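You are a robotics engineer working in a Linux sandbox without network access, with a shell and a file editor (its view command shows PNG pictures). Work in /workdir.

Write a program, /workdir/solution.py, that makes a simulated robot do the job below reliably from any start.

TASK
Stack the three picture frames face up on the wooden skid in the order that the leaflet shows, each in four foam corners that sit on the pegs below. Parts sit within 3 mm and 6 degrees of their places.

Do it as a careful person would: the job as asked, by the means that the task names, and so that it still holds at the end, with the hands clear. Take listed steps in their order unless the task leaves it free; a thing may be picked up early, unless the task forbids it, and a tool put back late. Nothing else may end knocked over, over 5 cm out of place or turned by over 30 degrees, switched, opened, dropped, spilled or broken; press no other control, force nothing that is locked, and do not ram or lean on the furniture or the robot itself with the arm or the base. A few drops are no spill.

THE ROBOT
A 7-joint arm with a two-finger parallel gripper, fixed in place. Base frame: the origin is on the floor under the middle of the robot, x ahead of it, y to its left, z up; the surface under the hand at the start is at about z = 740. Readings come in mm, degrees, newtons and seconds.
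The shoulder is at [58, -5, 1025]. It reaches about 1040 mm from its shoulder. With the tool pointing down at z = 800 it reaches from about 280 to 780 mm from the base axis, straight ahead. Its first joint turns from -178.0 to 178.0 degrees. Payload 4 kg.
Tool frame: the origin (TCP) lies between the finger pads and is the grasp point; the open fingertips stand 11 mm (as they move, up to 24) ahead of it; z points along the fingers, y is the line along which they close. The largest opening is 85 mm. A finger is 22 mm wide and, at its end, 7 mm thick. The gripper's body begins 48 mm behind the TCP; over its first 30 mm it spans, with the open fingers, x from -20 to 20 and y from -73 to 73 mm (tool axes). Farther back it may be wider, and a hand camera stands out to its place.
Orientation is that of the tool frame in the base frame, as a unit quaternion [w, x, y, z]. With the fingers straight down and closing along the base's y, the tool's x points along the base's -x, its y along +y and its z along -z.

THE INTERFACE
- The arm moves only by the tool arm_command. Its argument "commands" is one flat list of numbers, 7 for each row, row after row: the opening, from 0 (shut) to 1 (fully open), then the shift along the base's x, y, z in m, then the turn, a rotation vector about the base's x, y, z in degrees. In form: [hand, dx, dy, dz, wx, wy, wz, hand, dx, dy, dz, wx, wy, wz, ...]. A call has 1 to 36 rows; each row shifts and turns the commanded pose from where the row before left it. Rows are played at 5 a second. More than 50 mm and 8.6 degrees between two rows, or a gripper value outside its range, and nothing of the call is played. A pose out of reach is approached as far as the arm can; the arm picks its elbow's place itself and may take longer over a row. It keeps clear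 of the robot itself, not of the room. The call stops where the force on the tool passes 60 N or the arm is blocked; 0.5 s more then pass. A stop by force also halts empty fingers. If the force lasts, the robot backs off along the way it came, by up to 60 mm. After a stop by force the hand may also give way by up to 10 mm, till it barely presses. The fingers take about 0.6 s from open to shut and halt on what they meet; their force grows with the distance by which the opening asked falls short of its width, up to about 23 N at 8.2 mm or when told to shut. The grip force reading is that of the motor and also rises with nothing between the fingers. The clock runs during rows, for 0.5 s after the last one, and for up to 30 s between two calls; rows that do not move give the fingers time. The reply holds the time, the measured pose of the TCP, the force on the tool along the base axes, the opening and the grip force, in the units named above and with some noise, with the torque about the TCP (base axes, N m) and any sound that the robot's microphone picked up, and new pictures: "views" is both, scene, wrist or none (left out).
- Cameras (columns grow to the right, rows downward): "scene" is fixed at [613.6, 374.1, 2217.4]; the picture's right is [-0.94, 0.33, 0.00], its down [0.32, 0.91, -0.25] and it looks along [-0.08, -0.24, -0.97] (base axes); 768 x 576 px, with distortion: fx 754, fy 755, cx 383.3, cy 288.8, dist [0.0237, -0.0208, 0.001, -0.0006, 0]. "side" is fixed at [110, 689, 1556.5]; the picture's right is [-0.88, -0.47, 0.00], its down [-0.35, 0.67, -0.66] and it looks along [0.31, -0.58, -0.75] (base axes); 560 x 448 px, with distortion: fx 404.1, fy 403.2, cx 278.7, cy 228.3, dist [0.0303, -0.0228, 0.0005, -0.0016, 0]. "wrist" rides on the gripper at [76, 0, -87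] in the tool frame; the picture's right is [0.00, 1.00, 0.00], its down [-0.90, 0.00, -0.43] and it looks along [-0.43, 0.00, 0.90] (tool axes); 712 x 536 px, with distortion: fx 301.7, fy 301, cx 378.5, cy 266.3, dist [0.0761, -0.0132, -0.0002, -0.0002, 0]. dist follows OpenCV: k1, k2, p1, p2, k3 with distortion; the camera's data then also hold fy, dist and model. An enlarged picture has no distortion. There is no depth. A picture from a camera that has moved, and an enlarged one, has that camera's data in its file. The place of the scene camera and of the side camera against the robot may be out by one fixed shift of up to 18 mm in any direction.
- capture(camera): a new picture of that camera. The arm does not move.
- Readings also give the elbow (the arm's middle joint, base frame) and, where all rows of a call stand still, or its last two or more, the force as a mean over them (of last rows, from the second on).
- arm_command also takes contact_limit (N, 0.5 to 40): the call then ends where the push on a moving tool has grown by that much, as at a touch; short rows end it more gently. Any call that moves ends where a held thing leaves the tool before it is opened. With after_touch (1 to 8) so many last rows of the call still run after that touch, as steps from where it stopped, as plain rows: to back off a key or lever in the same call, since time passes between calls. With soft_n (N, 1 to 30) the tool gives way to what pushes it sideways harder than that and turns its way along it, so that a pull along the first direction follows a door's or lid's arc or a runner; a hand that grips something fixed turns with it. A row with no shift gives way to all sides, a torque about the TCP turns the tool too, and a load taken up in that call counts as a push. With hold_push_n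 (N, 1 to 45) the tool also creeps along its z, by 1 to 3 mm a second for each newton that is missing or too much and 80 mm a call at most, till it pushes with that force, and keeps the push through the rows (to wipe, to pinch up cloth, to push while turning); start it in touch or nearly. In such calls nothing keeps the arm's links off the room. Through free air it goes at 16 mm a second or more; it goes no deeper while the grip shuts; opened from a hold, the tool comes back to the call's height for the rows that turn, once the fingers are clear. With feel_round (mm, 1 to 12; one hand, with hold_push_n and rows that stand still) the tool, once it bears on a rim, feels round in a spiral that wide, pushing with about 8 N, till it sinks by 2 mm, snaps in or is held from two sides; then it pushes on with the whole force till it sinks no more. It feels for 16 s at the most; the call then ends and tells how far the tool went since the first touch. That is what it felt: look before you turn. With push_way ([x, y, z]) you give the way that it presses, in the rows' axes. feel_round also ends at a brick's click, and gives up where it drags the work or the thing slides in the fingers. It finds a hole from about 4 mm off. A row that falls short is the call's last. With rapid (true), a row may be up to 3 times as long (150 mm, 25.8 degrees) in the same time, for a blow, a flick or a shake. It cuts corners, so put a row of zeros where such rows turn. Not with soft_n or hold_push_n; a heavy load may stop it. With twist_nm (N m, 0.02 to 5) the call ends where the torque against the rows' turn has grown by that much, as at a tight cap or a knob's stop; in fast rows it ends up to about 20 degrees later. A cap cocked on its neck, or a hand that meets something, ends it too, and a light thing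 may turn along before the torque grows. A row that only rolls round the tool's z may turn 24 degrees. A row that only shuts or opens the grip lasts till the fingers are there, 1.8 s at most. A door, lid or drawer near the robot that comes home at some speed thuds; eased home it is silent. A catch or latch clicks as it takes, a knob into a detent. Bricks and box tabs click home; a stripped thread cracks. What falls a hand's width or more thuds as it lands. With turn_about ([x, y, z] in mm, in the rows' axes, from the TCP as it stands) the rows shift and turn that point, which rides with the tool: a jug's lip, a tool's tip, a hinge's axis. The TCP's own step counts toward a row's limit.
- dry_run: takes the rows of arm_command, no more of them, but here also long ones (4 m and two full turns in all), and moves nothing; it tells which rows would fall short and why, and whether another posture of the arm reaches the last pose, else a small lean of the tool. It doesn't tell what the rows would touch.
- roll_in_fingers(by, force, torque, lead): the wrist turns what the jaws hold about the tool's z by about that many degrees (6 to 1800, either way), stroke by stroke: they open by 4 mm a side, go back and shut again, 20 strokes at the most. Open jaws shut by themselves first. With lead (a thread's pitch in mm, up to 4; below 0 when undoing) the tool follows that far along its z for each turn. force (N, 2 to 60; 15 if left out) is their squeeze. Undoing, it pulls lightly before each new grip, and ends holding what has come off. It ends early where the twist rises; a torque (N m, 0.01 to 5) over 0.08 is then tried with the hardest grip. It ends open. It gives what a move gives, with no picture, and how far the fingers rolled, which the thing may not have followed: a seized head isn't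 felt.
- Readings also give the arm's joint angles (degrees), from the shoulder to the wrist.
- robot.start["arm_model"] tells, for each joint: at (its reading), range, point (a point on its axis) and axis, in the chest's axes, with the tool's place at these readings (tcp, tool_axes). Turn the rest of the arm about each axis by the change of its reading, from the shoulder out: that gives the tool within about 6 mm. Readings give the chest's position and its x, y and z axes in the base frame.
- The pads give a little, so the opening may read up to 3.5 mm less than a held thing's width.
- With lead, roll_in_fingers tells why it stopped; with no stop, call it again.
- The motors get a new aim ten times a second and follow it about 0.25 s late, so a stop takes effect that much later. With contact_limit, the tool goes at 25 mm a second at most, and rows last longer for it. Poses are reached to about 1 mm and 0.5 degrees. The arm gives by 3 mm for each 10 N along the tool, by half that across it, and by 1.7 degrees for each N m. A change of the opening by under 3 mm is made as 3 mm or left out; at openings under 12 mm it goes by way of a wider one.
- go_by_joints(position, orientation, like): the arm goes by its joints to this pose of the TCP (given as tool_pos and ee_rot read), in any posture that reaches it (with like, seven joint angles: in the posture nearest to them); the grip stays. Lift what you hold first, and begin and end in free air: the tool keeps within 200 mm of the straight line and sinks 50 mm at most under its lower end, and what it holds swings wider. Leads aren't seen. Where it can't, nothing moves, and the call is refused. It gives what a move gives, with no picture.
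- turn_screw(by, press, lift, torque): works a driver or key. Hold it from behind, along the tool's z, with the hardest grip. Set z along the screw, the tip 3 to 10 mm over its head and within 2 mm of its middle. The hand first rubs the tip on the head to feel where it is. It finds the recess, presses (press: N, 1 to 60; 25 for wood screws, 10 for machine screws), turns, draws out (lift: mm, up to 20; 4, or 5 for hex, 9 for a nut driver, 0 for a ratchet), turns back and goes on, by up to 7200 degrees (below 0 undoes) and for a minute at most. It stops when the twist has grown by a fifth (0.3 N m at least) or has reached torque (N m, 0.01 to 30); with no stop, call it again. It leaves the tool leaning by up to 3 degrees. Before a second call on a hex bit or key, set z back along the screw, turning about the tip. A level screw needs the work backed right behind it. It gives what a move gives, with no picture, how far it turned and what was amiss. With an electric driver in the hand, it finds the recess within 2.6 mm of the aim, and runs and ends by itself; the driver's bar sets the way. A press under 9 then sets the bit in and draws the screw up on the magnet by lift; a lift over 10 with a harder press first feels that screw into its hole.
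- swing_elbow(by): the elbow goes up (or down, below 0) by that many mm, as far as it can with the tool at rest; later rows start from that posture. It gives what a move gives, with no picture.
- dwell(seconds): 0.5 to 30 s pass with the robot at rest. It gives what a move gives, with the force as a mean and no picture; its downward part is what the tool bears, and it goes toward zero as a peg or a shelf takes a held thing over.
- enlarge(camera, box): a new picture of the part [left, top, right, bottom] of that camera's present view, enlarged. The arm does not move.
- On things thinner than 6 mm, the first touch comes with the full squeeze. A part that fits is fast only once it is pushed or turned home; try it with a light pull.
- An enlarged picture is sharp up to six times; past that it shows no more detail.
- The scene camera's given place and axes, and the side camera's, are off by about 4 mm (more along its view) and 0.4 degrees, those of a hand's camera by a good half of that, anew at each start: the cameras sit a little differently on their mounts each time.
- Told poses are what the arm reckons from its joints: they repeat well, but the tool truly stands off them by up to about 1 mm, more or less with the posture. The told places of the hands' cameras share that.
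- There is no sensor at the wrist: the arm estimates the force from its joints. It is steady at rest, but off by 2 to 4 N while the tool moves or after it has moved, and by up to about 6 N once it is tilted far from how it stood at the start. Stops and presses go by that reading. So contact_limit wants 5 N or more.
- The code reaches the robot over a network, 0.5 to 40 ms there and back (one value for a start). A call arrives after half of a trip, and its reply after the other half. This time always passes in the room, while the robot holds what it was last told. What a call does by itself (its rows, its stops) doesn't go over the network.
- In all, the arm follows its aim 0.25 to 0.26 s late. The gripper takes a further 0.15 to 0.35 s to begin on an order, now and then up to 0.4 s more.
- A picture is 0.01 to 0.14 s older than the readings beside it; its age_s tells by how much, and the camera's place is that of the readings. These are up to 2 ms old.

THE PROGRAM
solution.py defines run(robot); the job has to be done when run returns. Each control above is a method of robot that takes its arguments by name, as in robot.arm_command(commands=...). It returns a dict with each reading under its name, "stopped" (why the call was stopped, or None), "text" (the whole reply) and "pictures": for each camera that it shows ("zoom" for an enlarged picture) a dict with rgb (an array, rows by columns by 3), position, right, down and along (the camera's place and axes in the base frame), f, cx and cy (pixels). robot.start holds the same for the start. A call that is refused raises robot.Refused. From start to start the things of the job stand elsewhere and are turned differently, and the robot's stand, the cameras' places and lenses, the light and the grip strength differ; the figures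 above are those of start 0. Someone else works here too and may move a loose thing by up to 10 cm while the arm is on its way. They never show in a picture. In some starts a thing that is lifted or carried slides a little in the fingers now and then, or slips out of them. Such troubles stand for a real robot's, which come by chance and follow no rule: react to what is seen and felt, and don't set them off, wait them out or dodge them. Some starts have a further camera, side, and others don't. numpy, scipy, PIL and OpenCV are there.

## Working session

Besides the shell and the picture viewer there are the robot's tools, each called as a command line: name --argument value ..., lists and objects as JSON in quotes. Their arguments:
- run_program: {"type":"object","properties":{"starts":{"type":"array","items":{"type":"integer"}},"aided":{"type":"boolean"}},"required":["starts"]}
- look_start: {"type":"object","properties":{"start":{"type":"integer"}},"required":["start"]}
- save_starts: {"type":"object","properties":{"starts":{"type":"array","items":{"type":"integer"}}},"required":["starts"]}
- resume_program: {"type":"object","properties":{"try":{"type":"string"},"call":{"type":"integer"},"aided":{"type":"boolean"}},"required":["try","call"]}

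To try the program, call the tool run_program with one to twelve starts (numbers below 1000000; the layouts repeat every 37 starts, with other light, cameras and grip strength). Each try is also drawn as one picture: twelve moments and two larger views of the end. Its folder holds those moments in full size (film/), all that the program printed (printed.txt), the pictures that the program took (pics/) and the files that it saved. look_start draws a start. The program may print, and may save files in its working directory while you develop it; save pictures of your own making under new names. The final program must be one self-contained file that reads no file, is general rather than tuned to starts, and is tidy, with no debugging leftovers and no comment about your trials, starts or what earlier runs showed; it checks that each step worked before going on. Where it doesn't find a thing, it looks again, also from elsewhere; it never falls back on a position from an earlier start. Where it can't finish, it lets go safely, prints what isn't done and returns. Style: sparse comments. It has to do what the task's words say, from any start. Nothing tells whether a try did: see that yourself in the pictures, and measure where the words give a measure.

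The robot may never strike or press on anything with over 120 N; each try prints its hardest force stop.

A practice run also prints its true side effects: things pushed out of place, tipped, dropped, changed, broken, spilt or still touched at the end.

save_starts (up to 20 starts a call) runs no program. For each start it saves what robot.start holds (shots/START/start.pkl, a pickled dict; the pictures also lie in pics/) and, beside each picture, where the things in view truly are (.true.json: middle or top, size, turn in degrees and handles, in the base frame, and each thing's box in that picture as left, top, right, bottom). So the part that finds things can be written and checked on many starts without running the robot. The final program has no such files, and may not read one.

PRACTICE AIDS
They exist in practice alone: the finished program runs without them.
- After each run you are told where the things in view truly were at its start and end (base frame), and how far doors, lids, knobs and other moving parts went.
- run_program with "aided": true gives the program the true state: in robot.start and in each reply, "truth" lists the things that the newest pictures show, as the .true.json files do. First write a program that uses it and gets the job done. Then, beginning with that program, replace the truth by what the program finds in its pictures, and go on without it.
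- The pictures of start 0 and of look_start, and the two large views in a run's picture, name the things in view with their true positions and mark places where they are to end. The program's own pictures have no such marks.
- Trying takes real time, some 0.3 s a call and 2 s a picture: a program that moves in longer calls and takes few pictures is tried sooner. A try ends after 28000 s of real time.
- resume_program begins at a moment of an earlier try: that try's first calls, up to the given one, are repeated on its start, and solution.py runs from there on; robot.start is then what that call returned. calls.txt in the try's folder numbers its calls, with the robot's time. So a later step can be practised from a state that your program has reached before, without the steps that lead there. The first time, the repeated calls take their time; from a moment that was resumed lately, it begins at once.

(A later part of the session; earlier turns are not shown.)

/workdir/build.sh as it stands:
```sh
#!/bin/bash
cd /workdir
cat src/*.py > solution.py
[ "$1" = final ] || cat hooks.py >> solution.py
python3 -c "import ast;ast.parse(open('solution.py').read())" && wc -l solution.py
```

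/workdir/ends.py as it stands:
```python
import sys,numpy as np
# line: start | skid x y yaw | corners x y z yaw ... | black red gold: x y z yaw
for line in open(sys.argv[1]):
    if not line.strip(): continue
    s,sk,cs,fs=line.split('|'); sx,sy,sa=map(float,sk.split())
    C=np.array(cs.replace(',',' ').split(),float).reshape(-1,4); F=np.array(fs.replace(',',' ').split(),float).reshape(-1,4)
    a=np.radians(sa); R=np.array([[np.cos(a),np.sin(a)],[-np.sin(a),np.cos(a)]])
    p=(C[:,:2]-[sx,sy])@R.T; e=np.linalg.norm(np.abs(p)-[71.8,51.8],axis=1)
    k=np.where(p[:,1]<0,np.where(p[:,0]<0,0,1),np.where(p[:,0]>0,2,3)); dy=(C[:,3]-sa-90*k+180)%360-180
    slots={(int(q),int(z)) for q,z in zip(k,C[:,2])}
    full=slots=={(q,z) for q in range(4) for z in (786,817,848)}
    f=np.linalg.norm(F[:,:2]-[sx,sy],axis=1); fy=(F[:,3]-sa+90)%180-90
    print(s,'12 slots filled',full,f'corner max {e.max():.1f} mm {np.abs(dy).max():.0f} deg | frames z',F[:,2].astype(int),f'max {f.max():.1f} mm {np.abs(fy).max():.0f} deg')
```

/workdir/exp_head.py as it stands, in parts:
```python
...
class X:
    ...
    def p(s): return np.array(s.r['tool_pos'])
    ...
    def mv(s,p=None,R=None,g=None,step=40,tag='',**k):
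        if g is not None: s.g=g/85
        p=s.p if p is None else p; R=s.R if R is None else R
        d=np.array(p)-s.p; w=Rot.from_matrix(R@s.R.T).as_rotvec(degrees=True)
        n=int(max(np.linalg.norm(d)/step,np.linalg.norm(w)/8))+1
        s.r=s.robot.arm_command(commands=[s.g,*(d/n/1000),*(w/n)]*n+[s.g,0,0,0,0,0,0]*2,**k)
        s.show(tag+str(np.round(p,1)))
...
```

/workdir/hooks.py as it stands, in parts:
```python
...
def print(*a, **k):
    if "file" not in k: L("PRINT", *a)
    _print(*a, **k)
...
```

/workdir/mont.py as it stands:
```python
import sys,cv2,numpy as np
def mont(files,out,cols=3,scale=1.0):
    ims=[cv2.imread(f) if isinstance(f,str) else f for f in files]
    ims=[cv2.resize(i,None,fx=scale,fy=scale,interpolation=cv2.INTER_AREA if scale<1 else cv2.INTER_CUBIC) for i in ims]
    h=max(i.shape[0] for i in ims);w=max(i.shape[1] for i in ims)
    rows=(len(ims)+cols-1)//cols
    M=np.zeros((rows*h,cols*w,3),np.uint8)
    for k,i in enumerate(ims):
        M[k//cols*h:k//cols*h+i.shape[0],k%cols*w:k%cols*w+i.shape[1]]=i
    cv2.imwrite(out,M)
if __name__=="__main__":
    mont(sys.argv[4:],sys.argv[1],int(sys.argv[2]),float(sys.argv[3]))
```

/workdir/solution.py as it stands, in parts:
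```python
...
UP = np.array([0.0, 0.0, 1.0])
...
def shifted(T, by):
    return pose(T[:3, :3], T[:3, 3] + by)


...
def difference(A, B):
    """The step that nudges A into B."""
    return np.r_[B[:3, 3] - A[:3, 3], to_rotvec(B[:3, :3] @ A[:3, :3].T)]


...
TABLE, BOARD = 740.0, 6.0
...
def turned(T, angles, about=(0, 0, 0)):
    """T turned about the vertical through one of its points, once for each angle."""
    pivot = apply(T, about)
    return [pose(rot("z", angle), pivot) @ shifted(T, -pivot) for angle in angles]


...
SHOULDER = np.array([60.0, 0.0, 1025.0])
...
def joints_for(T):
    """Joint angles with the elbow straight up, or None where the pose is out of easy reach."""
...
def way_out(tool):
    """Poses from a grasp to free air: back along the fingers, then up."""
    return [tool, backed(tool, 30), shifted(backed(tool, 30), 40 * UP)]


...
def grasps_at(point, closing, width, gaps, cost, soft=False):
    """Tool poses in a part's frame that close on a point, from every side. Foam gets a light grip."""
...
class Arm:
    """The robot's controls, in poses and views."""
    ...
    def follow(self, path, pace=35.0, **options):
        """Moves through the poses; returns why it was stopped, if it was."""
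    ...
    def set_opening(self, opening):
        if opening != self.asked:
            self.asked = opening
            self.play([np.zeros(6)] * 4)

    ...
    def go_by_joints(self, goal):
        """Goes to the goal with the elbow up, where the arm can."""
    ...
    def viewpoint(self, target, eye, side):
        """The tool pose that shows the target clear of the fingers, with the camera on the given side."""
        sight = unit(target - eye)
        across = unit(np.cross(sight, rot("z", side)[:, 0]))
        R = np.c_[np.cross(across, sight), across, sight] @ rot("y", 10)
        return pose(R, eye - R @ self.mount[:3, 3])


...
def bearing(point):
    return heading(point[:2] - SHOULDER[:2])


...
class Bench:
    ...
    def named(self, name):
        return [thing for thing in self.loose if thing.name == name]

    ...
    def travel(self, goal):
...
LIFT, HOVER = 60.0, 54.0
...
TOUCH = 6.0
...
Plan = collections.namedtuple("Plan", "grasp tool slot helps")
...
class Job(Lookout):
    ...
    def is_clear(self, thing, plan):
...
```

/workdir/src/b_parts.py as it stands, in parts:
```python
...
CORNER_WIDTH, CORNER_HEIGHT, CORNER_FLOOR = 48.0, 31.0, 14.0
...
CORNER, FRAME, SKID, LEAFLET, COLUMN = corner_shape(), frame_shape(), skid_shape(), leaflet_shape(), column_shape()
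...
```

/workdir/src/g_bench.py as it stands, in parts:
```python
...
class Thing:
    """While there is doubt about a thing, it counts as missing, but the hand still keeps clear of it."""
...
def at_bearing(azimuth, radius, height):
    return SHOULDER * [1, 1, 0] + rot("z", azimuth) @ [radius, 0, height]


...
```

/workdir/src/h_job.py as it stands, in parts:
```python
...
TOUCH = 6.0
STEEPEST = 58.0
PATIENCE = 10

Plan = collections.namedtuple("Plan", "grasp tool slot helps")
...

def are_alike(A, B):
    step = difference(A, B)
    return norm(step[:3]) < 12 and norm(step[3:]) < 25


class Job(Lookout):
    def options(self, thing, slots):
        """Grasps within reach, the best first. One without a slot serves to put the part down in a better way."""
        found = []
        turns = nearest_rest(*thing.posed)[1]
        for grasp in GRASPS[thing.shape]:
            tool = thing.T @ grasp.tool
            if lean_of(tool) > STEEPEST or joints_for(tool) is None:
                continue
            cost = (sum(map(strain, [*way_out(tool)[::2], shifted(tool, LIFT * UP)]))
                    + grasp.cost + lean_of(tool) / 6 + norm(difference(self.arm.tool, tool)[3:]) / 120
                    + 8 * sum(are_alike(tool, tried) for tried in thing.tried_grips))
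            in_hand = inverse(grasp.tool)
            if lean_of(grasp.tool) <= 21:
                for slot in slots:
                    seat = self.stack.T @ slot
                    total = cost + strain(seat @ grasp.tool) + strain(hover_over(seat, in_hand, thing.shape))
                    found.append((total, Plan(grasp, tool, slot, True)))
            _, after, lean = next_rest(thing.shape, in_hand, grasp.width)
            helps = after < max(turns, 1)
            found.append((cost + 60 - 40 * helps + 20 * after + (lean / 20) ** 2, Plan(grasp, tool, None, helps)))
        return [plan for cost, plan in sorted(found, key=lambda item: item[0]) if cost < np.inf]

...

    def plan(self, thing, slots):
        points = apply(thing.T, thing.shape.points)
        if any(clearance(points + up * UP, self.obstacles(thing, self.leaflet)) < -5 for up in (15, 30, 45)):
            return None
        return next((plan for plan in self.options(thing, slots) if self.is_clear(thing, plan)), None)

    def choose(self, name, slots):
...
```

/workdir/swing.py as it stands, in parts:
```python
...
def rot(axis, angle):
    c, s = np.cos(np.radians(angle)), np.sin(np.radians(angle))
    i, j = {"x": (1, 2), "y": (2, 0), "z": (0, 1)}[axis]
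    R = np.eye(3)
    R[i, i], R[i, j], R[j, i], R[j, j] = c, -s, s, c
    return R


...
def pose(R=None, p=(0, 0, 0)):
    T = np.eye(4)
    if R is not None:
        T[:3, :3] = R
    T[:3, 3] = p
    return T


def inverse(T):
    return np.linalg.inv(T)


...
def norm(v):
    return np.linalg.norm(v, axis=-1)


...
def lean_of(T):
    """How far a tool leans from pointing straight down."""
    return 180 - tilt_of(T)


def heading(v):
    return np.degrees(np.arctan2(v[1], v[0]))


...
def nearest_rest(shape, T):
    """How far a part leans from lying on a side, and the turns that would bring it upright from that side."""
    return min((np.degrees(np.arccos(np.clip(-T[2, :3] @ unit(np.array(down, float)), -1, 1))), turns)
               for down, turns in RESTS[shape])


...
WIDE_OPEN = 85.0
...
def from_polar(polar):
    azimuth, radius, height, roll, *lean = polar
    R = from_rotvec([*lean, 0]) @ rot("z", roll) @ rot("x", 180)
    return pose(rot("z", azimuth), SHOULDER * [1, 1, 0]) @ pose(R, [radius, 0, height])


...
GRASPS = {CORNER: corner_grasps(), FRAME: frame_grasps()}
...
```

View /workdir/runs/023_start31/film.png

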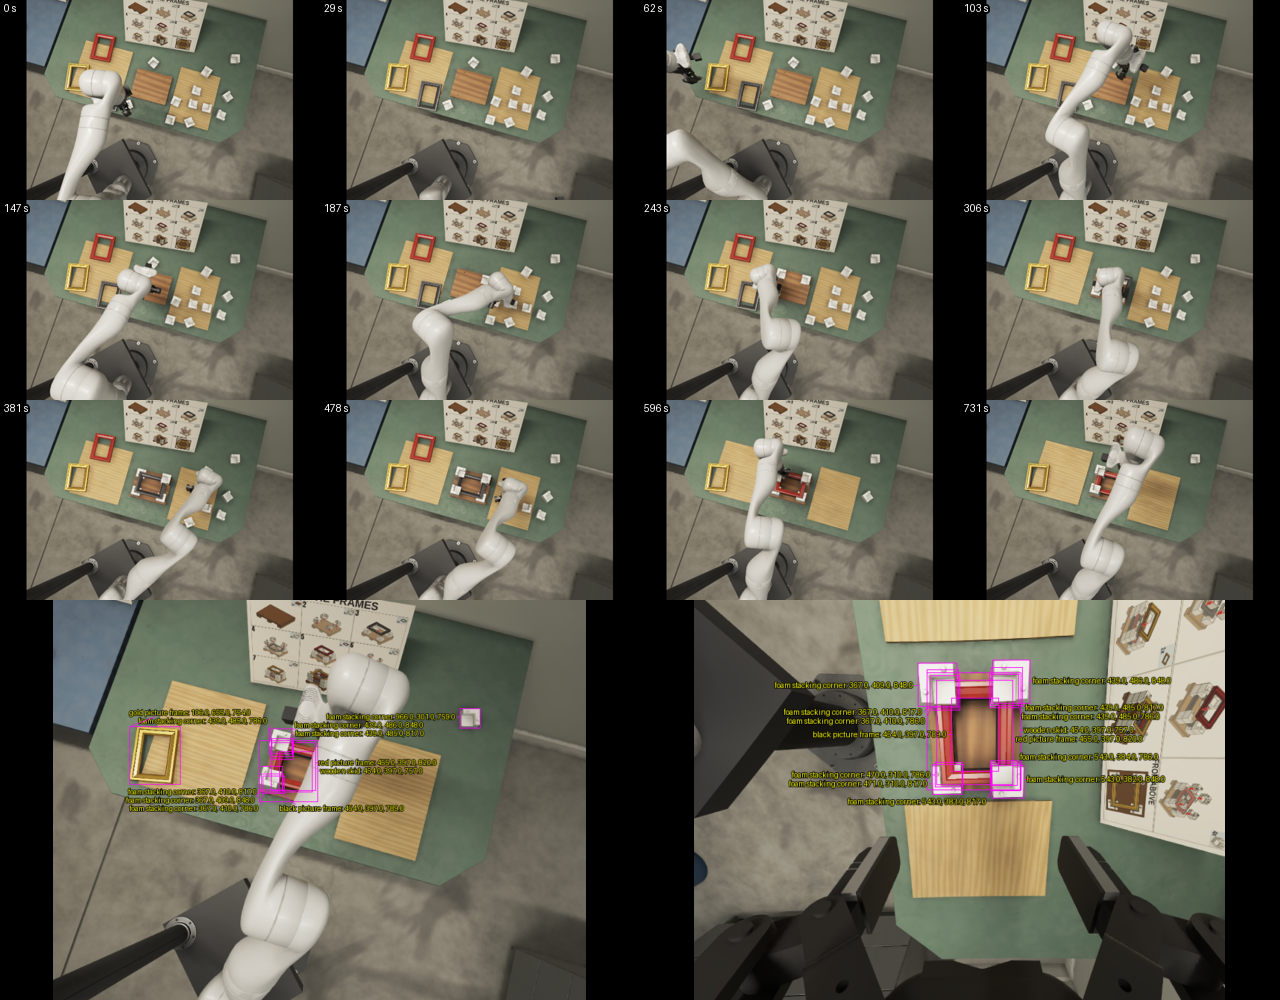

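```bash
cd /workdir && cat > ends23.txt <<'E'
29|428 457 -46|440 368 848 44,341 473 848 -46,516 442 848 135,515 442 817 135,416 544 786 -136,416 545 817 -136,440 369 786 44,515 442 786 134,416 544 848 -136,341 473 817 -45,341 473 786 -46,440 369 817 44|429 457 789 134,429 458 820 -46,428 457 851 -46
30|563 266 -90|511 339 848 -90,511 193 786 0,511 194 848 0,511 194 817 0,615 194 786 90,615 194 817 90,615 339 817 180,511 338 786 -90,615 339 848 -180,615 338 786 -180,615 195 848 90,511 338 817 -89|564 266 789 -90,563 266 820 -90,563 266 851 -89
32|482 -97 -9|403 -137 786 -9,545 -160 786 81,561 -58 786 171,561 -58 817 171,403 -138 848 -9,403 -137 817 -9,419 -35 817 -99,544 -162 848 81,545 -161 817 81,418 -35 786 -99,561 -58 848 171,419 -35 848 -99|482 -98 789 -9,482 -98 820 -9,482 -96 851 171
33|513 15 -90|460 -57 817 0,565 87 848 -179,461 88 817 -90,461 87 786 -90,565 -57 786 90,460 -57 848 -1,566 87 817 180,564 -57 848 90,564 -57 817 90,461 -57 786 0,461 88 848 -91,565 87 786 -180|514 15 789 -90,513 15 820 -91,513 14 851 -90
34|334 364 -52|337 276 848 38,249 389 786 -52,421 339 848 128,420 339 786 128,249 389 848 -52,332 454 817 -143,249 389 817 -53,332 454 848 -143,420 339 817 128,331 453 786 -143,337 276 817 38,337 276 786 38|334 364 789 128,334 364 820 -52,334 364 851 -52
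35|463 359 -136|479 446 786 -136,552 372 786 134,448 272 848 44,376 347 786 -46,480 448 848 -136,553 372 817 134,449 272 817 44,553 371 848 134,448 272 786 44,480 447 817 -136,376 348 817 -46,375 348 848 -46|464 360 789 44,464 360 820 44,463 360 851 -136
36|386 356 -49|472 335 786 131,379 445 817 -139,378 445 786 -139,300 377 848 -49,300 377 786 -49,473 335 817 131,394 268 786 41,394 268 848 41,473 335 848 131,301 377 817 -49,394 268 817 41,379 445 848 -139|386 357 789 131,387 356 820 130,386 356 851 130
E
python3 ends.py ends23.txt
cat > t36.py <<'E'
from dev import *
class A: pass
a=A(); a.tool=from_polar(np.array([18,600,950,0,0,0.])); a.opening=64
j=Job(a); j.stack=Thing(SKID,pose(rot('z',-44),[454,397,767]),'skid')
def ok(r,yaw,shape=CORNER,az=0):
    t=Thing(shape,pose(rot('z',az+yaw),at_bearing(az,r,740)),'corner'); j.loose=[t]
    return j.plan(t,[])
if __name__=='__main__':
    print('radius',norm(np.array([966-60,301])),'rel yaw',149-heading([906,301]))
    for r in (860,880,900,920,940,955,970,990,1010):
        print(r,' '.join('%3s'%(round(lean_of(p.tool)) if (p:=ok(r,y)) else '-') for y in range(0,360,15)))
E
python3 t36.py
```

```text
29 12 slots filled True corner max 1.5 mm 1 deg | frames z [789 820 851] max 1.4 mm 0 deg
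30 12 slots filled True corner max 1.2 mm 1 deg | frames z [789 820 851] max 1.0 mm 1 deg
32 12 slots filled True corner max 2.7 mm 0 deg | frames z [789 820 851] max 1.0 mm 0 deg
33 12 slots filled True corner max 1.2 mm 1 deg | frames z [789 820 851] max 1.0 mm 1 deg
34 12 slots filled True corner max 2.1 mm 1 deg | frames z [789 820 851] max 0.0 mm 0 deg
35 12 slots filled True corner max 2.4 mm 0 deg | frames z [789 820 851] max 1.4 mm 0 deg
36 12 slots filled True corner max 1.4 mm 0 deg | frames z [789 820 851] max 1.0 mm 1 deg
radius 954.6920969611092 rel yaw 130.6219863483143
860  25  25  30  40  35  30  30  30  35  45  35  30  30  30  35  40  30  25  25  25  30  40  30  25
880  30  30  35  50  40  35  35  35  40  55  40  35  35  35  40  50  35  30  30  30  35  50  35  30
900  30  35  40  50  45  40  35  40  45   -  45  40  35  40  45  50  40  35  30  35  40   -  40  35
920  35  40  45   -  50  45  40  45  50   -  50  45  40  45  50   -  45  40  35  40  45   -  45  40
940  40  45  50   -  50  50  45  50  55   -  55  50  45  50  50   -  50  45  40  45  50   -  50  45
955  45  45   -   -  55  50  50  50   -   -   -  50  50  50  55   -   -  45  45  45   -   -   -  45
970  50  50   -   -   -  50  50  55   -   -   -  55  50  50   -   -   -  50  50  50   -   -   -  50
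990   -   -   -   -   -  55   -   -   -   -   -   -   -  55   -   -   -   -   -   -   -   -   -   -
1010   -   -   -   -   -   -   -   -   -   -   -   -   -   -   -   -   -   -   -   -   -   -   -   -
```

```bash
cd /workdir && cat > t37.py <<'E'
from t36 import *
for r in (860,900,930,960,990):
    print(r,' '.join('%3s'%(round(lean_of(p.tool)) if (p:=ok(r,y,FRAME)) else '-') for y in range(0,180,10)))
E
python3 t37.py; cat exp_head.py | head -40; awk '{print}' runs/023_start31/calls.txt | sed -n '325,396p' | tr '\n' ';' | sed 's/arm_command/a/g; s/ s / /g'
```

```text
860  30  25  25  25  30  30  25  25  25  30  25  25  25  30  30  25  25  25
900  35  35  35  35  40  35  30  30  35  35  35  30  30  35  40  35  35  35
930  40  40  40  40  50  45  40  40  40  40  40  40  40  45  50  40  40  40
960  45  40  40  45  50  55  50  45  45  50  45  45  50  55  50  45  40  40
990  45  45  45  50   -   -   -  55  55   -  55  55   -   -   -  50  45  45
import numpy as np, pickle, cv2
from scipy.spatial.transform import Rotation as Rot
def RM(q): return Rot.from_quat([q[1],q[2],q[3],q[0]]).as_matrix()
def E(a,b): return Rot.from_euler(a,b,degrees=True).as_matrix()
def down(psi,tilt=0): return E('z',psi)@np.diag([1.,-1,-1])@E('y',tilt)
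class X:
    def __init__(s,robot):
        s.robot=robot; s.r=robot.start; s.n=0; s.w=robot.start['pictures'].get('wrist')
        if s.w is None: s.w=robot.capture(camera='wrist')['pictures']['wrist']
        s.Rc=s.R.T@np.array([s.w['right'],s.w['down'],s.w['along']]).T; s.pc=s.R.T@(s.w['position']-s.p); s.g=1
    @property
    def p(s): return np.array(s.r['tool_pos'])
    @property
    def R(s): return RM(s.r['ee_rot'])
    def show(s,tag=''):
        r=s.r; print(tag,r['clock'],r['tool_pos'],r['ee_rot'],'F',r['contact_force'],r.get('mean force'),'op',r['opening'],r['grip_force'],r['joint angles'],r['stopped'],{k:v for k,v in r.items() if 'sound' in k or 'hear' in k})
    def mv(s,p=None,R=None,g=None,step=40,tag='',**k):
        if g is not None: s.g=g/85
        p=s.p if p is None else p; R=s.R if R is None else R
        d=np.array(p)-s.p; w=Rot.from_matrix(R@s.R.T).as_rotvec(degrees=True)
        n=int(max(np.linalg.norm(d)/step,np.linalg.norm(w)/8))+1
        s.r=s.robot.arm_command(commands=[s.g,*(d/n/1000),*(w/n)]*n+[s.g,0,0,0,0,0,0]*2,**k)
        s.show(tag+str(np.round(p,1)))
    def grip(s,g):
        s.g=g/85; s.r=s.robot.arm_command(commands=[s.g,0,0,0,0,0,0]*3); s.show('grip')
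    def aim(s,t,dist,R):
        s.mv(np.array(t)-R@s.Rc@np.array([0,-.25,1])/1.03*dist-R@s.pc,R)
    def save(s,name,pic):
        pic=dict(pic); pic['tool_pos']=s.p; pic['R']=s.R
        pickle.dump(pic,open(f'{name}_{s.n:02d}.pkl','wb')); s.n+=1
    def zoom(s,t,rad,name,cam='wrist'):
        if cam=='wrist':
            w=s.w; c=s.Rc.T@(s.R.T@(np.array(t)-s.p)-s.pc)
        else:
            w=s.robot.start['pictures'][cam]; c=np.array([w['right'],w['down'],w['along']])@(np.array(t)-w['position'])
        u=w['f']*c[0]/c[2]+w['cx']; v=w['f']*c[1]/c[2]+w['cy']; h=w['f']*rad/c[2]
        H,W=w['rgb'].shape[:2]
        r=s.robot.enlarge(camera=cam,box=[int(max(0,u-h)),int(max(0,v-h)),int(min(W,u+h)),int(min(H,v+h))]); s.save(name,r['pictures']['zoom'])
    def cap(s,name): s.save(name,s.robot.capture(camera='wrist')['pictures']['wrist'])
325 578.2 capture;326 578.8 enlarge;327 581.1 a;328 584.8 a;329 586.5 a;330 588.2 a;331 589.8 a;332 595.8 a;333 595.9 capture;334 595.9 enlarge;335 597.4 a;336 599.9 a;337 599.9 enlarge;338 600.9 a;339 601.8 a;340 603.6 a;341 603.6 enlarge;342 605.4 a;343 606.9 a;344 608.0 a;345 608.1 enlarge;346 614.4 a;347 614.5 capture;348 615.1 enlarge;349 616.9 a;350 620.6 a;351 622.5 a;352 624.3 a;353 625.8 a;354 631.7 a;355 631.7 capture;356 631.8 enlarge;357 633.3 a;358 635.8 a;359 635.9 enlarge;360 636.8 a;361 638.6 a;362 638.6 enlarge;363 640.4 a;364 642.1 a;365 643.2 a;366 643.3 enlarge;367 647.1 a;368 647.1 capture;369 649.2 a;370 650.9 a;371 655.1 a;372 655.1 capture;373 658.6 enlarge;374 660.3 a;375 664.0 a;376 666.1 go_by_joints;377 666.2 capture;378 666.2 enlarge;379 678.7 a;380 678.8 capture;381 682.2 enlarge;382 683.8 a;383 688.7 a;384 688.7 capture;385 688.8 enlarge;386 705.9 a;387 705.9 capture;388 708.8 enlarge;389 710.3 a;390 714.2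 a;391 714.2 capture;392 714.3 enlarge;393 727.0 a;394 727.1 capture;395 729.8 enlarge;396 731.5 a;
```

```bash
cd /workdir && cat > exp_skew.py <<'E'

def run(robot):
    np.set_printoptions(suppress=True, precision=1)
    job = Job(Arm(robot)); arm = job.arm
    def things():
        return robot.capture(camera="scene")["truth"] + robot.capture(camera="wrist")["truth"]
    def as_thing(t):
        if "corner" in t["name"]: return Thing(CORNER, pose(rot("z", t["yaw"]), np.array(t["centre"]) - [0, 0, 19]), "corner")
        if "frame" in t["name"]: return Thing(FRAME, pose(rot("z", t["yaw"]), np.array(t["centre"]) - [0, 0, 8]), "red")
        return Thing(SKID, pose(rot("z", t["yaw"]), [*t["centre"][:2], 767]), "skid")
    def near(p):
        ts = [t for t in robot.capture(camera="wrist")["truth"] if "corner" in t["name"]]
        return min(ts, key=lambda t: norm(np.array(t["centre"]) - p))
    arm.follow([shifted(arm.tool, UP * max(0, 1070 - arm.tool[2, 3]))])
    here = bearing(arm.tool[:3, 3])
    arm.go_by_joints(arm.viewpoint(at_bearing(here, 480, TABLE), at_bearing(here, 480, 1150), here + 90))
    seen = {tuple(t["centre"]): t for t in [*robot.start["truth"], *things()] if any(k in t["name"] for k in ("corner", "frame", "skid"))}
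    job.loose = [as_thing(t) for t in seen.values()]
    thing = max(job.named("corner"), key=lambda t: norm((t.centre - SHOULDER)[:2]))
    for point, skew_size in (((-6, 0, 18), 25), ((0, 0, 9), 25), ((-6, 0, 18), 15), ((0, 0, 14), 35), ((-6, 0, 18), 35), ((0, 0, 14), 25), ((0, 0, 14), 15), ((-14, 0, 18), 25)):
        best = []
        for order in ([0, 1, 2], [1, 0, 2]):
            for grasp in grasps_at(np.array(point)[order], np.array((0, 1, 0))[order], 48.0, (36,), 0, True):
                for skew in (skew_size, -skew_size):
                    tool = turned(thing.T, [skew])[0] @ grasp.tool
                    if 44 < lean_of(tool) < 56 and joints_for(tool) is not None:
                        c = sum(map(strain, [*way_out(tool)[::2], shifted(tool, LIFT * UP)]))
                        best.append((c, skew, grasp, tool))
        best = [b for b in sorted(best, key=lambda b: b[0]) if b[0] < np.inf and job.is_clear(thing, Plan(b[2], b[3], None, True))]
        if not best:
            print("no plan", point, skew_size); continue
        c, skew, grasp, tool = best[0]
        try:
            arm.set_opening(grasp.opening); job.travel(way_out(tool)[-1])
        except Trouble as e:
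            print(e); continue
        y0 = heading(thing.T[:, 0])
        def tell(tag):
            t = near(thing.centre); print(f"  {tag} op {arm.opening} f {arm.grip_force} turned {(t['yaw'] - y0 + 180) % 360 - 180:.0f} moved {np.array(t['centre']) - thing.centre} size {t.get('size')}"); return t
        print("point", point, "skew", skew, "lean", round(lean_of(tool)), "cost", round(c, 1), "r", round(norm((thing.centre - SHOULDER)[:2])), "dir in part", grasp.tool[:3, 2])
        print("  stop", arm.follow(way_out(tool)[1::-1], pace=5, contact_limit=TOUCH), difference(arm.tool, tool))
        arm.set_opening(52); tell("52")
        arm.set_opening(45); tell("45")
        low = arm.tool
        arm.follow([shifted(arm.tool, 50 * UP)], pace=20); tell("up")
        arm.follow([shifted(low, -1 * UP)], pace=5, contact_limit=TOUCH)
        arm.set_opening(grasp.opening); arm.follow(way_out(arm.tool)[1:], pace=15)
        thing.T = as_thing(tell("open")).T
E
./build.sh final && cat exp_skew.py >> solution.py
```

```text
1791 solution.py
```

run_program --starts '[68,52]' --aided true

```text
start 68: the program ran to its end; ended at 25 s after 17 calls; force stops 0; side effects: none; picture: runs/024_start68/film.png
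truly, at the start (base frame, mm): wooden skid middle [454.0, 396.0, 757.0], turned -44.0 degrees; foam stacking corner middle [455.0, 177.0, 765.0], turned 135.0 degrees; foam stacking corner middle [541.0, 113.0, 765.0], turned -8.0 degrees; foam stacking corner middle [535.0, 515.0, 759.0], turned -160.0 degrees; foam stacking corner middle [777.0, 315.0, 764.0], turned 115.0 degrees; black picture frame middle [216.0, 469.0, 754.0], turned -130.0 degrees; foam stacking corner middle [287.0, 368.0, 759.0], turned 173.0 degrees; foam stacking corner middle [612.0, 191.0, 765.0], turned -43.0 degrees; foam stacking corner middle [668.0, 247.0, 765.0], turned -46.0 degrees; foam stacking corner middle [721.0, 59.0, 759.0], turned -53.0 degrees; red picture frame middle [318.0, 745.0, 754.0], turned -130.0 degrees; foam stacking corner middle [534.0, 252.0, 765.0], turned -144.0 degrees; foam stacking corner middle [668.0, 134.0, 765.0], turned 45.0 degrees; foam stacking corner middle [810.0, 131.0, 759.0], turned -85.0 degrees; foam stacking corner middle [966.0, 301.0, 759.0], turned 149.0 degrees; gold picture frame middle [106.0, 655.0, 754.0], turned 56.0 degrees
truly, at the end (base frame, mm): wooden skid middle [454.0, 396.0, 757.0], turned -44.0 degrees; foam stacking corner middle [455.0, 177.0, 765.0], turned 135.0 degrees; foam stacking corner middle [541.0, 113.0, 765.0], turned -8.0 degrees; foam stacking corner middle [535.0, 515.0, 759.0], turned -160.0 degrees; foam stacking corner middle [777.0, 315.0, 764.0], turned 115.0 degrees; black picture frame middle [216.0, 469.0, 754.0], turned -130.0 degrees; foam stacking corner middle [287.0, 368.0, 759.0], turned 173.0 degrees; foam stacking corner middle [612.0, 191.0, 765.0], turned -43.0 degrees;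 foam stacking corner middle [668.0, 247.0, 765.0], turned -46.0 degrees; foam stacking corner middle [721.0, 59.0, 759.0], turned -53.0 degrees; red picture frame middle [318.0, 745.0, 754.0], turned -130.0 degrees; foam stacking corner middle [534.0, 252.0, 765.0], turned -144.0 degrees; foam stacking corner middle [668.0, 134.0, 765.0], turned 45.0 degrees; foam stacking corner middle [810.0, 131.0, 759.0], turned -85.0 degrees; foam stacking corner middle [983.0, 311.0, 759.0], turned 124.0 degrees; gold picture frame middle [106.0, 655.0, 754.0], turned 56.0 degrees
point (-6, 0, 18) skew -25 lean 55 cost 0.1 r 955 dir in part [ 0.  -0.8 -0.6]
  stop None [-0.7 -1.3 -0.1  0.3  0.2  0.1]
  52 op 52.0 f 0.1 turned -28 moved [17. 10. -0.] size [48.0, 48.0, 38.0]
  45 op 47.2 f 12.4 turned -25 moved [16. 11. -0.] size [48.0, 48.0, 38.0]
  up op 47.2 f 11.1 turned -25 moved [16. 12. 50.] size [48.0, 48.0, 38.0]
  open op 84.0 f 0.1 turned -25 moved [17. 10. -0.] size [48.0, 48.0, 38.0]
no plan (0, 0, 9) 25
no plan (-6, 0, 18) 15
no plan (0, 0, 14) 35
no plan (-6, 0, 18) 35
no plan (0, 0, 14) 25
no plan (0, 0, 14) 15
no plan (-14, 0, 18) 25

start 52: the program ran to its end; ended at 78 s after 53 calls; force stops 0; side effects: none; picture: runs/024_start52/film.png
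truly, at the start (base frame, mm): wooden skid middle [494.0, 303.0, 757.0], turned -45.0 degrees; foam stacking corner middle [389.0, 216.0, 759.0], turned 137.0 degrees; foam stacking corner middle [511.0, 34.0, 763.0], turned 102.0 degrees; foam stacking corner middle [576.0, 408.0, 759.0], turned -45.0 degrees; foam stacking corner middle [651.0, 342.0, 759.0], turned 30.0 degrees; black picture frame middle [282.0, 402.0, 754.0], turned 44.0 degrees; foam stacking corner middle [636.0, -9.0, 765.0], turned 59.0 degrees; foam stacking corner middle [649.0, 91.0, 765.0], turned -43.0 degrees; foam stacking corner middle [674.0, 173.0, 765.0], turned 47.0 degrees; foam stacking corner middle [709.0, 272.0, 765.0], turned 180.0 degrees; red picture frame middle [351.0, 577.0, 754.0], turned -46.0 degrees; foam stacking corner middle [961.0, 167.0, 759.0], turned 77.0 degrees; foam stacking corner middle [540.0, 120.0, 765.0], turned -56.0 degrees; foam stacking corner middle [760.0, 145.0, 765.0], turned -20.0 degrees; foam stacking corner middle [747.0, -93.0, 759.0], turned 40.0 degrees; gold picture frame middle [115.0, 531.0, 754.0], turned -171.0 degrees
truly, at the end (base frame, mm): wooden skid middle [494.0, 303.0, 757.0], turned -45.0 degrees; foam stacking corner middle [389.0, 216.0, 759.0], turned 137.0 degrees; foam stacking corner middle [511.0, 34.0, 763.0], turned 102.0 degrees; foam stacking corner middle [576.0, 408.0, 759.0], turned -45.0 degrees; foam stacking corner middle [651.0, 342.0, 759.0], turned 30.0 degrees; black picture frame middle [282.0, 402.0, 754.0], turned 44.0 degrees; foam stacking corner middle [636.0, -9.0, 765.0], turned 59.0 degrees; foam stacking corner middle [649.0, 91.0, 765.0], turned -43.0 degrees; foam stacking corner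 middle [674.0, 173.0, 765.0], turned 47.0 degrees; foam stacking corner middle [709.0, 272.0, 765.0], turned 180.0 degrees; red picture frame middle [351.0, 577.0, 754.0], turned -46.0 degrees; foam stacking corner middle [962.0, 111.0, 759.0], turned 91.0 degrees; foam stacking corner middle [540.0, 120.0, 765.0], turned -56.0 degrees; foam stacking corner middle [760.0, 145.0, 765.0], turned -20.0 degrees; foam stacking corner middle [747.0, -93.0, 759.0], turned 40.0 degrees; gold picture frame middle [115.0, 531.0, 754.0], turned -171.0 degrees
point (-6, 0, 18) skew 25 lean 45 cost 0.2 r 916 dir in part [ 0.  -0.7 -0.7]
  stop stopped in row 15: the force on the tool changed by as much as was asked; the commanded pose now lies on the row's line, as far along as the tool got [ 2.1  0.3 -4.3  0.  -0.1  0.2]
  52 op 52.9 f 1.2 turned -5 moved [ 29. -52.  -0.] size [48.0, 48.0, 38.0]
  45 op 45.1 f 2.1 turned -5 moved [ 29. -49.  -0.] size [48.0, 48.0, 38.0]
  up op 44.8 f 0.0 turned -6 moved [ 25. -48.  -0.] size [48.0, 48.0, 38.0]
  open op 84.8 f 0.1 turned -2 moved [ 23. -54.  -0.] size [48.0, 48.0, 38.0]
no plan (0, 0, 9) 25
point (-6, 0, 18) skew 15 lean 45 cost 0.0 r 931 dir in part [ 0.  -0.7 -0.7]
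  stop None [ 0.8  1.   0.7 -0.  -0.1  0.4]
  52 op 52.9 f 0.1 turned 11 moved [-4.  0. -0.] size [48.0, 48.0, 38.0]
  45 op 47.6 f 10.8 turned 14 moved [-3.  0. -0.] size [48.0, 48.0, 38.0]
  up op 47.6 f 10.7 turned 14 moved [-3.  0. 50.] size [48.0, 48.0, 38.0]
  open op 84.0 f 0.0 turned 14 moved [-3.  0. -0.] size [48.0, 48.0, 38.0]
no plan (0, 0, 14) 35
point (-6, 0, 18) skew 35 lean 55 cost 0.0 r 928 dir in part [ 0.  -0.8 -0.6]
  stop None [ 0.3 -1.   0.9  0.  -0.  -0.2]
  52 op 52.1 f 0.0 turned 27 moved [-9. -3. -0.] size [48.0, 48.0, 38.0]
  45 op 50.1 f 21.5 turned 27 moved [-9. -2. -0.] size [48.0, 48.0, 38.0]
  up op 50.1 f 21.1 turned 27 moved [-9. -3. 50.] size [48.0, 48.0, 38.0]
  open op 84.8 f 0.1 turned 27 moved [-8. -3. -0.] size [48.0, 48.0, 38.0]
no plan (0, 0, 14) 25
no plan (0, 0, 14) 15
point (-14, 0, 18) skew -25 lean 45 cost 0.0 r 920 dir in part [ 0.  -0.7 -0.7]
  stop None [ 0.5  0.  -0.7  0.  -0.1  0. ]
  52 op 51.5 f 0.1 turned -19 moved [-10.  -1.  -0.] size [48.0, 48.0, 38.0]
  45 op 47.3 f 10.3 turned -25 moved [-11.   0.  -0.] size [48.0, 48.0, 38.0]
  up op 47.3 f 10.5 turned -25 moved [-11.  -1.  50.] size [48.0, 48.0, 38.0]
  open op 84.0 f 0.0 turned -25 moved [-11.   1.  -0.] size [48.0, 48.0, 38.0]
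```

```bash
cd /workdir && python3 - <<'E'
p='src/h_job.py'
s=open(p).read()
def sub(a,b):
    global s
    assert s.count(a)==1,a
    s=s.replace(a,b)
sub("""STEEPEST = 58.0
""","""STEEPEST = 58.0
FAR, SKEWS = 850.0, (0, 15, -15, 25, -25, 33, -33)
""")
sub('''    def options(self, thing, slots):
        """Grasps within reach, the best first. One without a slot serves to put the part down in a better way."""
        found = []
        turns = nearest_rest(*thing.posed)[1]
        for grasp in GRASPS[thing.shape]:
            tool = thing.T @ grasp.tool
            if lean_of(tool) > STEEPEST or joints_for(tool) is None:
                continue
''','''    def options(self, thing, slots, skew):
        """Grasps within reach, the best first. One without a slot serves to put the part down in a better way."""
        found = []
        turns = nearest_rest(*thing.posed)[1]
        squared = turned(thing.T, [skew], thing.shape.middle)[0]
        for grasp in GRASPS[thing.shape]:
            tool = squared @ grasp.tool
            if lean_of(tool) > STEEPEST or joints_for(tool) is None:
                continue
            grasp = grasp._replace(opening=min(grasp.opening + abs(skew), WIDE_OPEN))
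''')
sub('''    def plan(self, thing, slots):
        points''','''    def plan(self, thing, slots):
        """A far corner may have to be taken askew; the closing fingers turn it square."""
        points''')
sub('''        return next((plan for plan in self.options(thing, slots) if self.is_clear(thing, plan)), None)
''','''        skews = SKEWS if thing.shape is CORNER and norm((thing.centre - SHOULDER)[:2]) > FAR else [0]
        plans = (plan for skew in skews for plan in self.options(thing, slots, skew))
        return next((plan for plan in plans if self.is_clear(thing, plan)), None)
''')
open(p,'w').write(s)
E
cat > t38.py <<'E'
from t36 import *
for r in (900,930,955,970,985,1000):
    out=[]
    for y in range(10,360,20):
        p=ok(r,y)
        if not p: out.append('-'); continue
        T=p.tool@inverse(p.grasp.tool); sk=(heading(T[:,0])-y+180)%360-180
        out.append(f'{lean_of(p.tool):.0f}/{sk:.0f}/{p.grasp.cost:.0f}')
    print(r,' '.join(out))
t=time.time(); p=ok(955,130.6); print(p.grasp,lean_of(p.tool),joints_for(p.tool),time.time()-t)
E
python3 t38.py
```

```text
900 35/0/0 40/0/0 55/0/1 40/0/0 35/0/1 40/0/0 55/0/1 45/0/0 40/0/0 40/0/0 45/0/0 50/0/0 35/0/0 30/0/0 35/0/0 50/0/0 40/0/0 35/0/0
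930 40/0/0 50/0/0 55/0/9 50/0/0 45/0/0 50/0/0 50/-15/1 55/0/1 45/0/0 45/0/0 55/0/1 45/15/0 40/0/0 40/0/0 40/0/0 55/15/0 50/-0/0 40/0/0
955 45/0/0 45/-15/0 50/15/9 55/0/1 50/0/0 55/0/1 55/-15/9 50/15/1 50/0/1 50/0/1 55/0/9 55/15/0 50/0/0 45/0/0 50/0/0 55/-15/0 45/15/0 45/0/0
970 50/0/0 50/-15/0 55/15/9 50/0/9 50/0/9 55/0/9 55/-25/9 55/15/9 55/0/1 55/0/1 50/-15/9 50/25/0 55/0/0 50/0/0 55/0/0 50/-25/0 50/15/0 50/0/0
985 55/0/0 55/-15/0 55/25/9 55/0/9 50/0/9 55/-15/9 55/-33/9 55/25/9 55/0/9 50/0/9 55/-15/9 55/25/0 55/15/1 50/0/0 55/-15/1 55/-25/0 55/15/0 55/0/0
1000 55/-15/5 55/-25/5 55/33/9 55/15/9 55/0/9 55/-25/9 - 55/33/9 55/15/9 55/0/9 55/-25/9 - 55/15/5 55/0/5 55/-15/5 - 55/25/5 55/15/5
Grasp(tool=array([[  0.  ,  -1.  ,   0.  , -16.6 ],
       [ -0.57,   0.  ,  -0.82,  22.76],
       [  0.82,   0.  ,  -0.57,  39.54],
       [  0.  ,   0.  ,   0.  ,   1.  ]]), width=15.0, opening=46.0, grip=12.0, soft=array([1., 0., 0.]), cost=9.0) 54.999999999999986 [-10.67  88.73   0.    15.5  -50.91  38.64  66.7 ] 0.1045992374420166
```

```bash
cd /workdir && python3 - <<'E'
p='src/h_job.py'
s=open(p).read()
def sub(a,b):
    global s
    assert s.count(a)==1,a
    s=s.replace(a,b)
sub('''    def options(self, thing, slots, skew):
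        """Grasps within reach, the best first. One without a slot serves to put the part down in a better way."""
        found = []
        turns = nearest_rest(*thing.posed)[1]
        squared = turned(thing.T, [skew], thing.shape.middle)[0]
        for grasp in GRASPS[thing.shape]:
            tool = squared @ grasp.tool
            if lean_of(tool) > STEEPEST or joints_for(tool) is None:
                continue
            grasp = grasp._replace(opening=min(grasp.opening + abs(skew), WIDE_OPEN))
''','''    def options(self, thing, slots):
        """Grasps within reach, the best first. One without a slot serves to put the part down in a better way."""
        found = []
        turns = nearest_rest(*thing.posed)[1]
        for grasp, tool in approaches(thing):
            if lean_of(tool) > STEEPEST or joints_for(tool) is None:
                continue
''')
sub('''        """A far corner may have to be taken askew; the closing fingers turn it square."""
''','')
sub('''        skews = SKEWS if thing.shape is CORNER and norm((thing.centre - SHOULDER)[:2]) > FAR else [0]
        plans = (plan for skew in skews for plan in self.options(thing, slots, skew))
        return next((plan for plan in plans if self.is_clear(thing, plan)), None)
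''','''        return next((plan for plan in self.options(thing, slots) if self.is_clear(thing, plan)), None)
''')
sub("(0, 15, -15, 25, -25, 33, -33)","(15, -15, 25, -25, 33, -33)")
sub('''def are_alike(A, B):
''','''def approaches(thing):
    """Grasps with their tool poses. A far corner may also be taken askew: the closing fingers turn it square."""
    grasps = GRASPS[thing.shape]
    yield from ((grasp, thing.T @ grasp.tool) for grasp in grasps)
    if thing.shape is CORNER and norm((thing.centre - SHOULDER)[:2]) > FAR:
        for skew, squared in zip(SKEWS, turned(thing.T, SKEWS, CORNER.middle)):
            yield from ((grasp._replace(opening=WIDE_OPEN, cost=grasp.cost + 3 + abs(skew) / 3), squared @ grasp.tool)
                        for grasp in grasps if grasp.width == CORNER_WIDTH)


def are_alike(A, B):
''')
open(p,'w').write(s)
E
python3 t38.py; python3 unused.py
```

```text
900 35/0/0 40/0/0 55/0/1 40/0/0 35/0/1 40/0/0 55/0/1 45/0/0 40/0/0 40/0/0 45/0/0 50/0/0 35/0/0 30/0/0 35/0/0 50/0/0 40/0/0 35/0/0
930 40/0/0 50/0/0 50/15/9 50/0/0 45/0/0 50/0/0 50/-15/9 55/0/1 45/0/0 45/0/0 55/0/1 45/15/8 40/0/0 40/0/0 40/0/0 45/-15/8 50/-0/0 40/0/0
955 45/0/0 45/-15/8 55/-25/11 55/0/1 50/0/0 55/0/1 50/-25/12 50/15/9 50/0/1 50/0/1 50/-15/9 45/25/11 50/0/0 45/0/0 50/0/0 45/-25/11 45/15/8 45/0/0
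970 50/0/0 50/-15/8 50/-33/14 50/0/9 50/0/9 55/-15/8 55/-33/14 55/25/11 55/0/1 55/0/1 55/-25/11 50/25/11 55/0/0 50/0/0 55/0/0 50/-25/11 50/15/8 50/0/0
985 55/0/0 55/-15/8 55/-33/19 55/0/9 50/0/9 - - - 55/0/9 50/0/9 - 55/25/11 55/15/9 50/0/0 55/-15/9 55/-25/11 55/15/8 55/0/0
1000 55/-15/13 55/-33/14 - - 55/0/9 - - - - 55/0/9 - - 55/15/13 55/0/5 55/-15/13 - 55/33/14 55/15/13
Grasp(tool=array([[ 0.  , -1.  ,  0.  ,  0.  ],
       [-0.57,  0.  , -0.82, -5.56],
       [ 0.82,  0.  , -0.57, 23.91],
       [ 0.  ,  0.  ,  0.  ,  1.  ]]), width=48.0, opening=85.0, grip=45.0, soft=array([1., 0., 0.]), cost=11.333333333333334) 54.999999999999986 [ -5.32  87.99   0.    20.24 -43.75  25.02  53.31] 0.3049430847167969
unused def run
longest 120
```

```bash
cd /workdir && ./build.sh
```

```text
1894 solution.py
```

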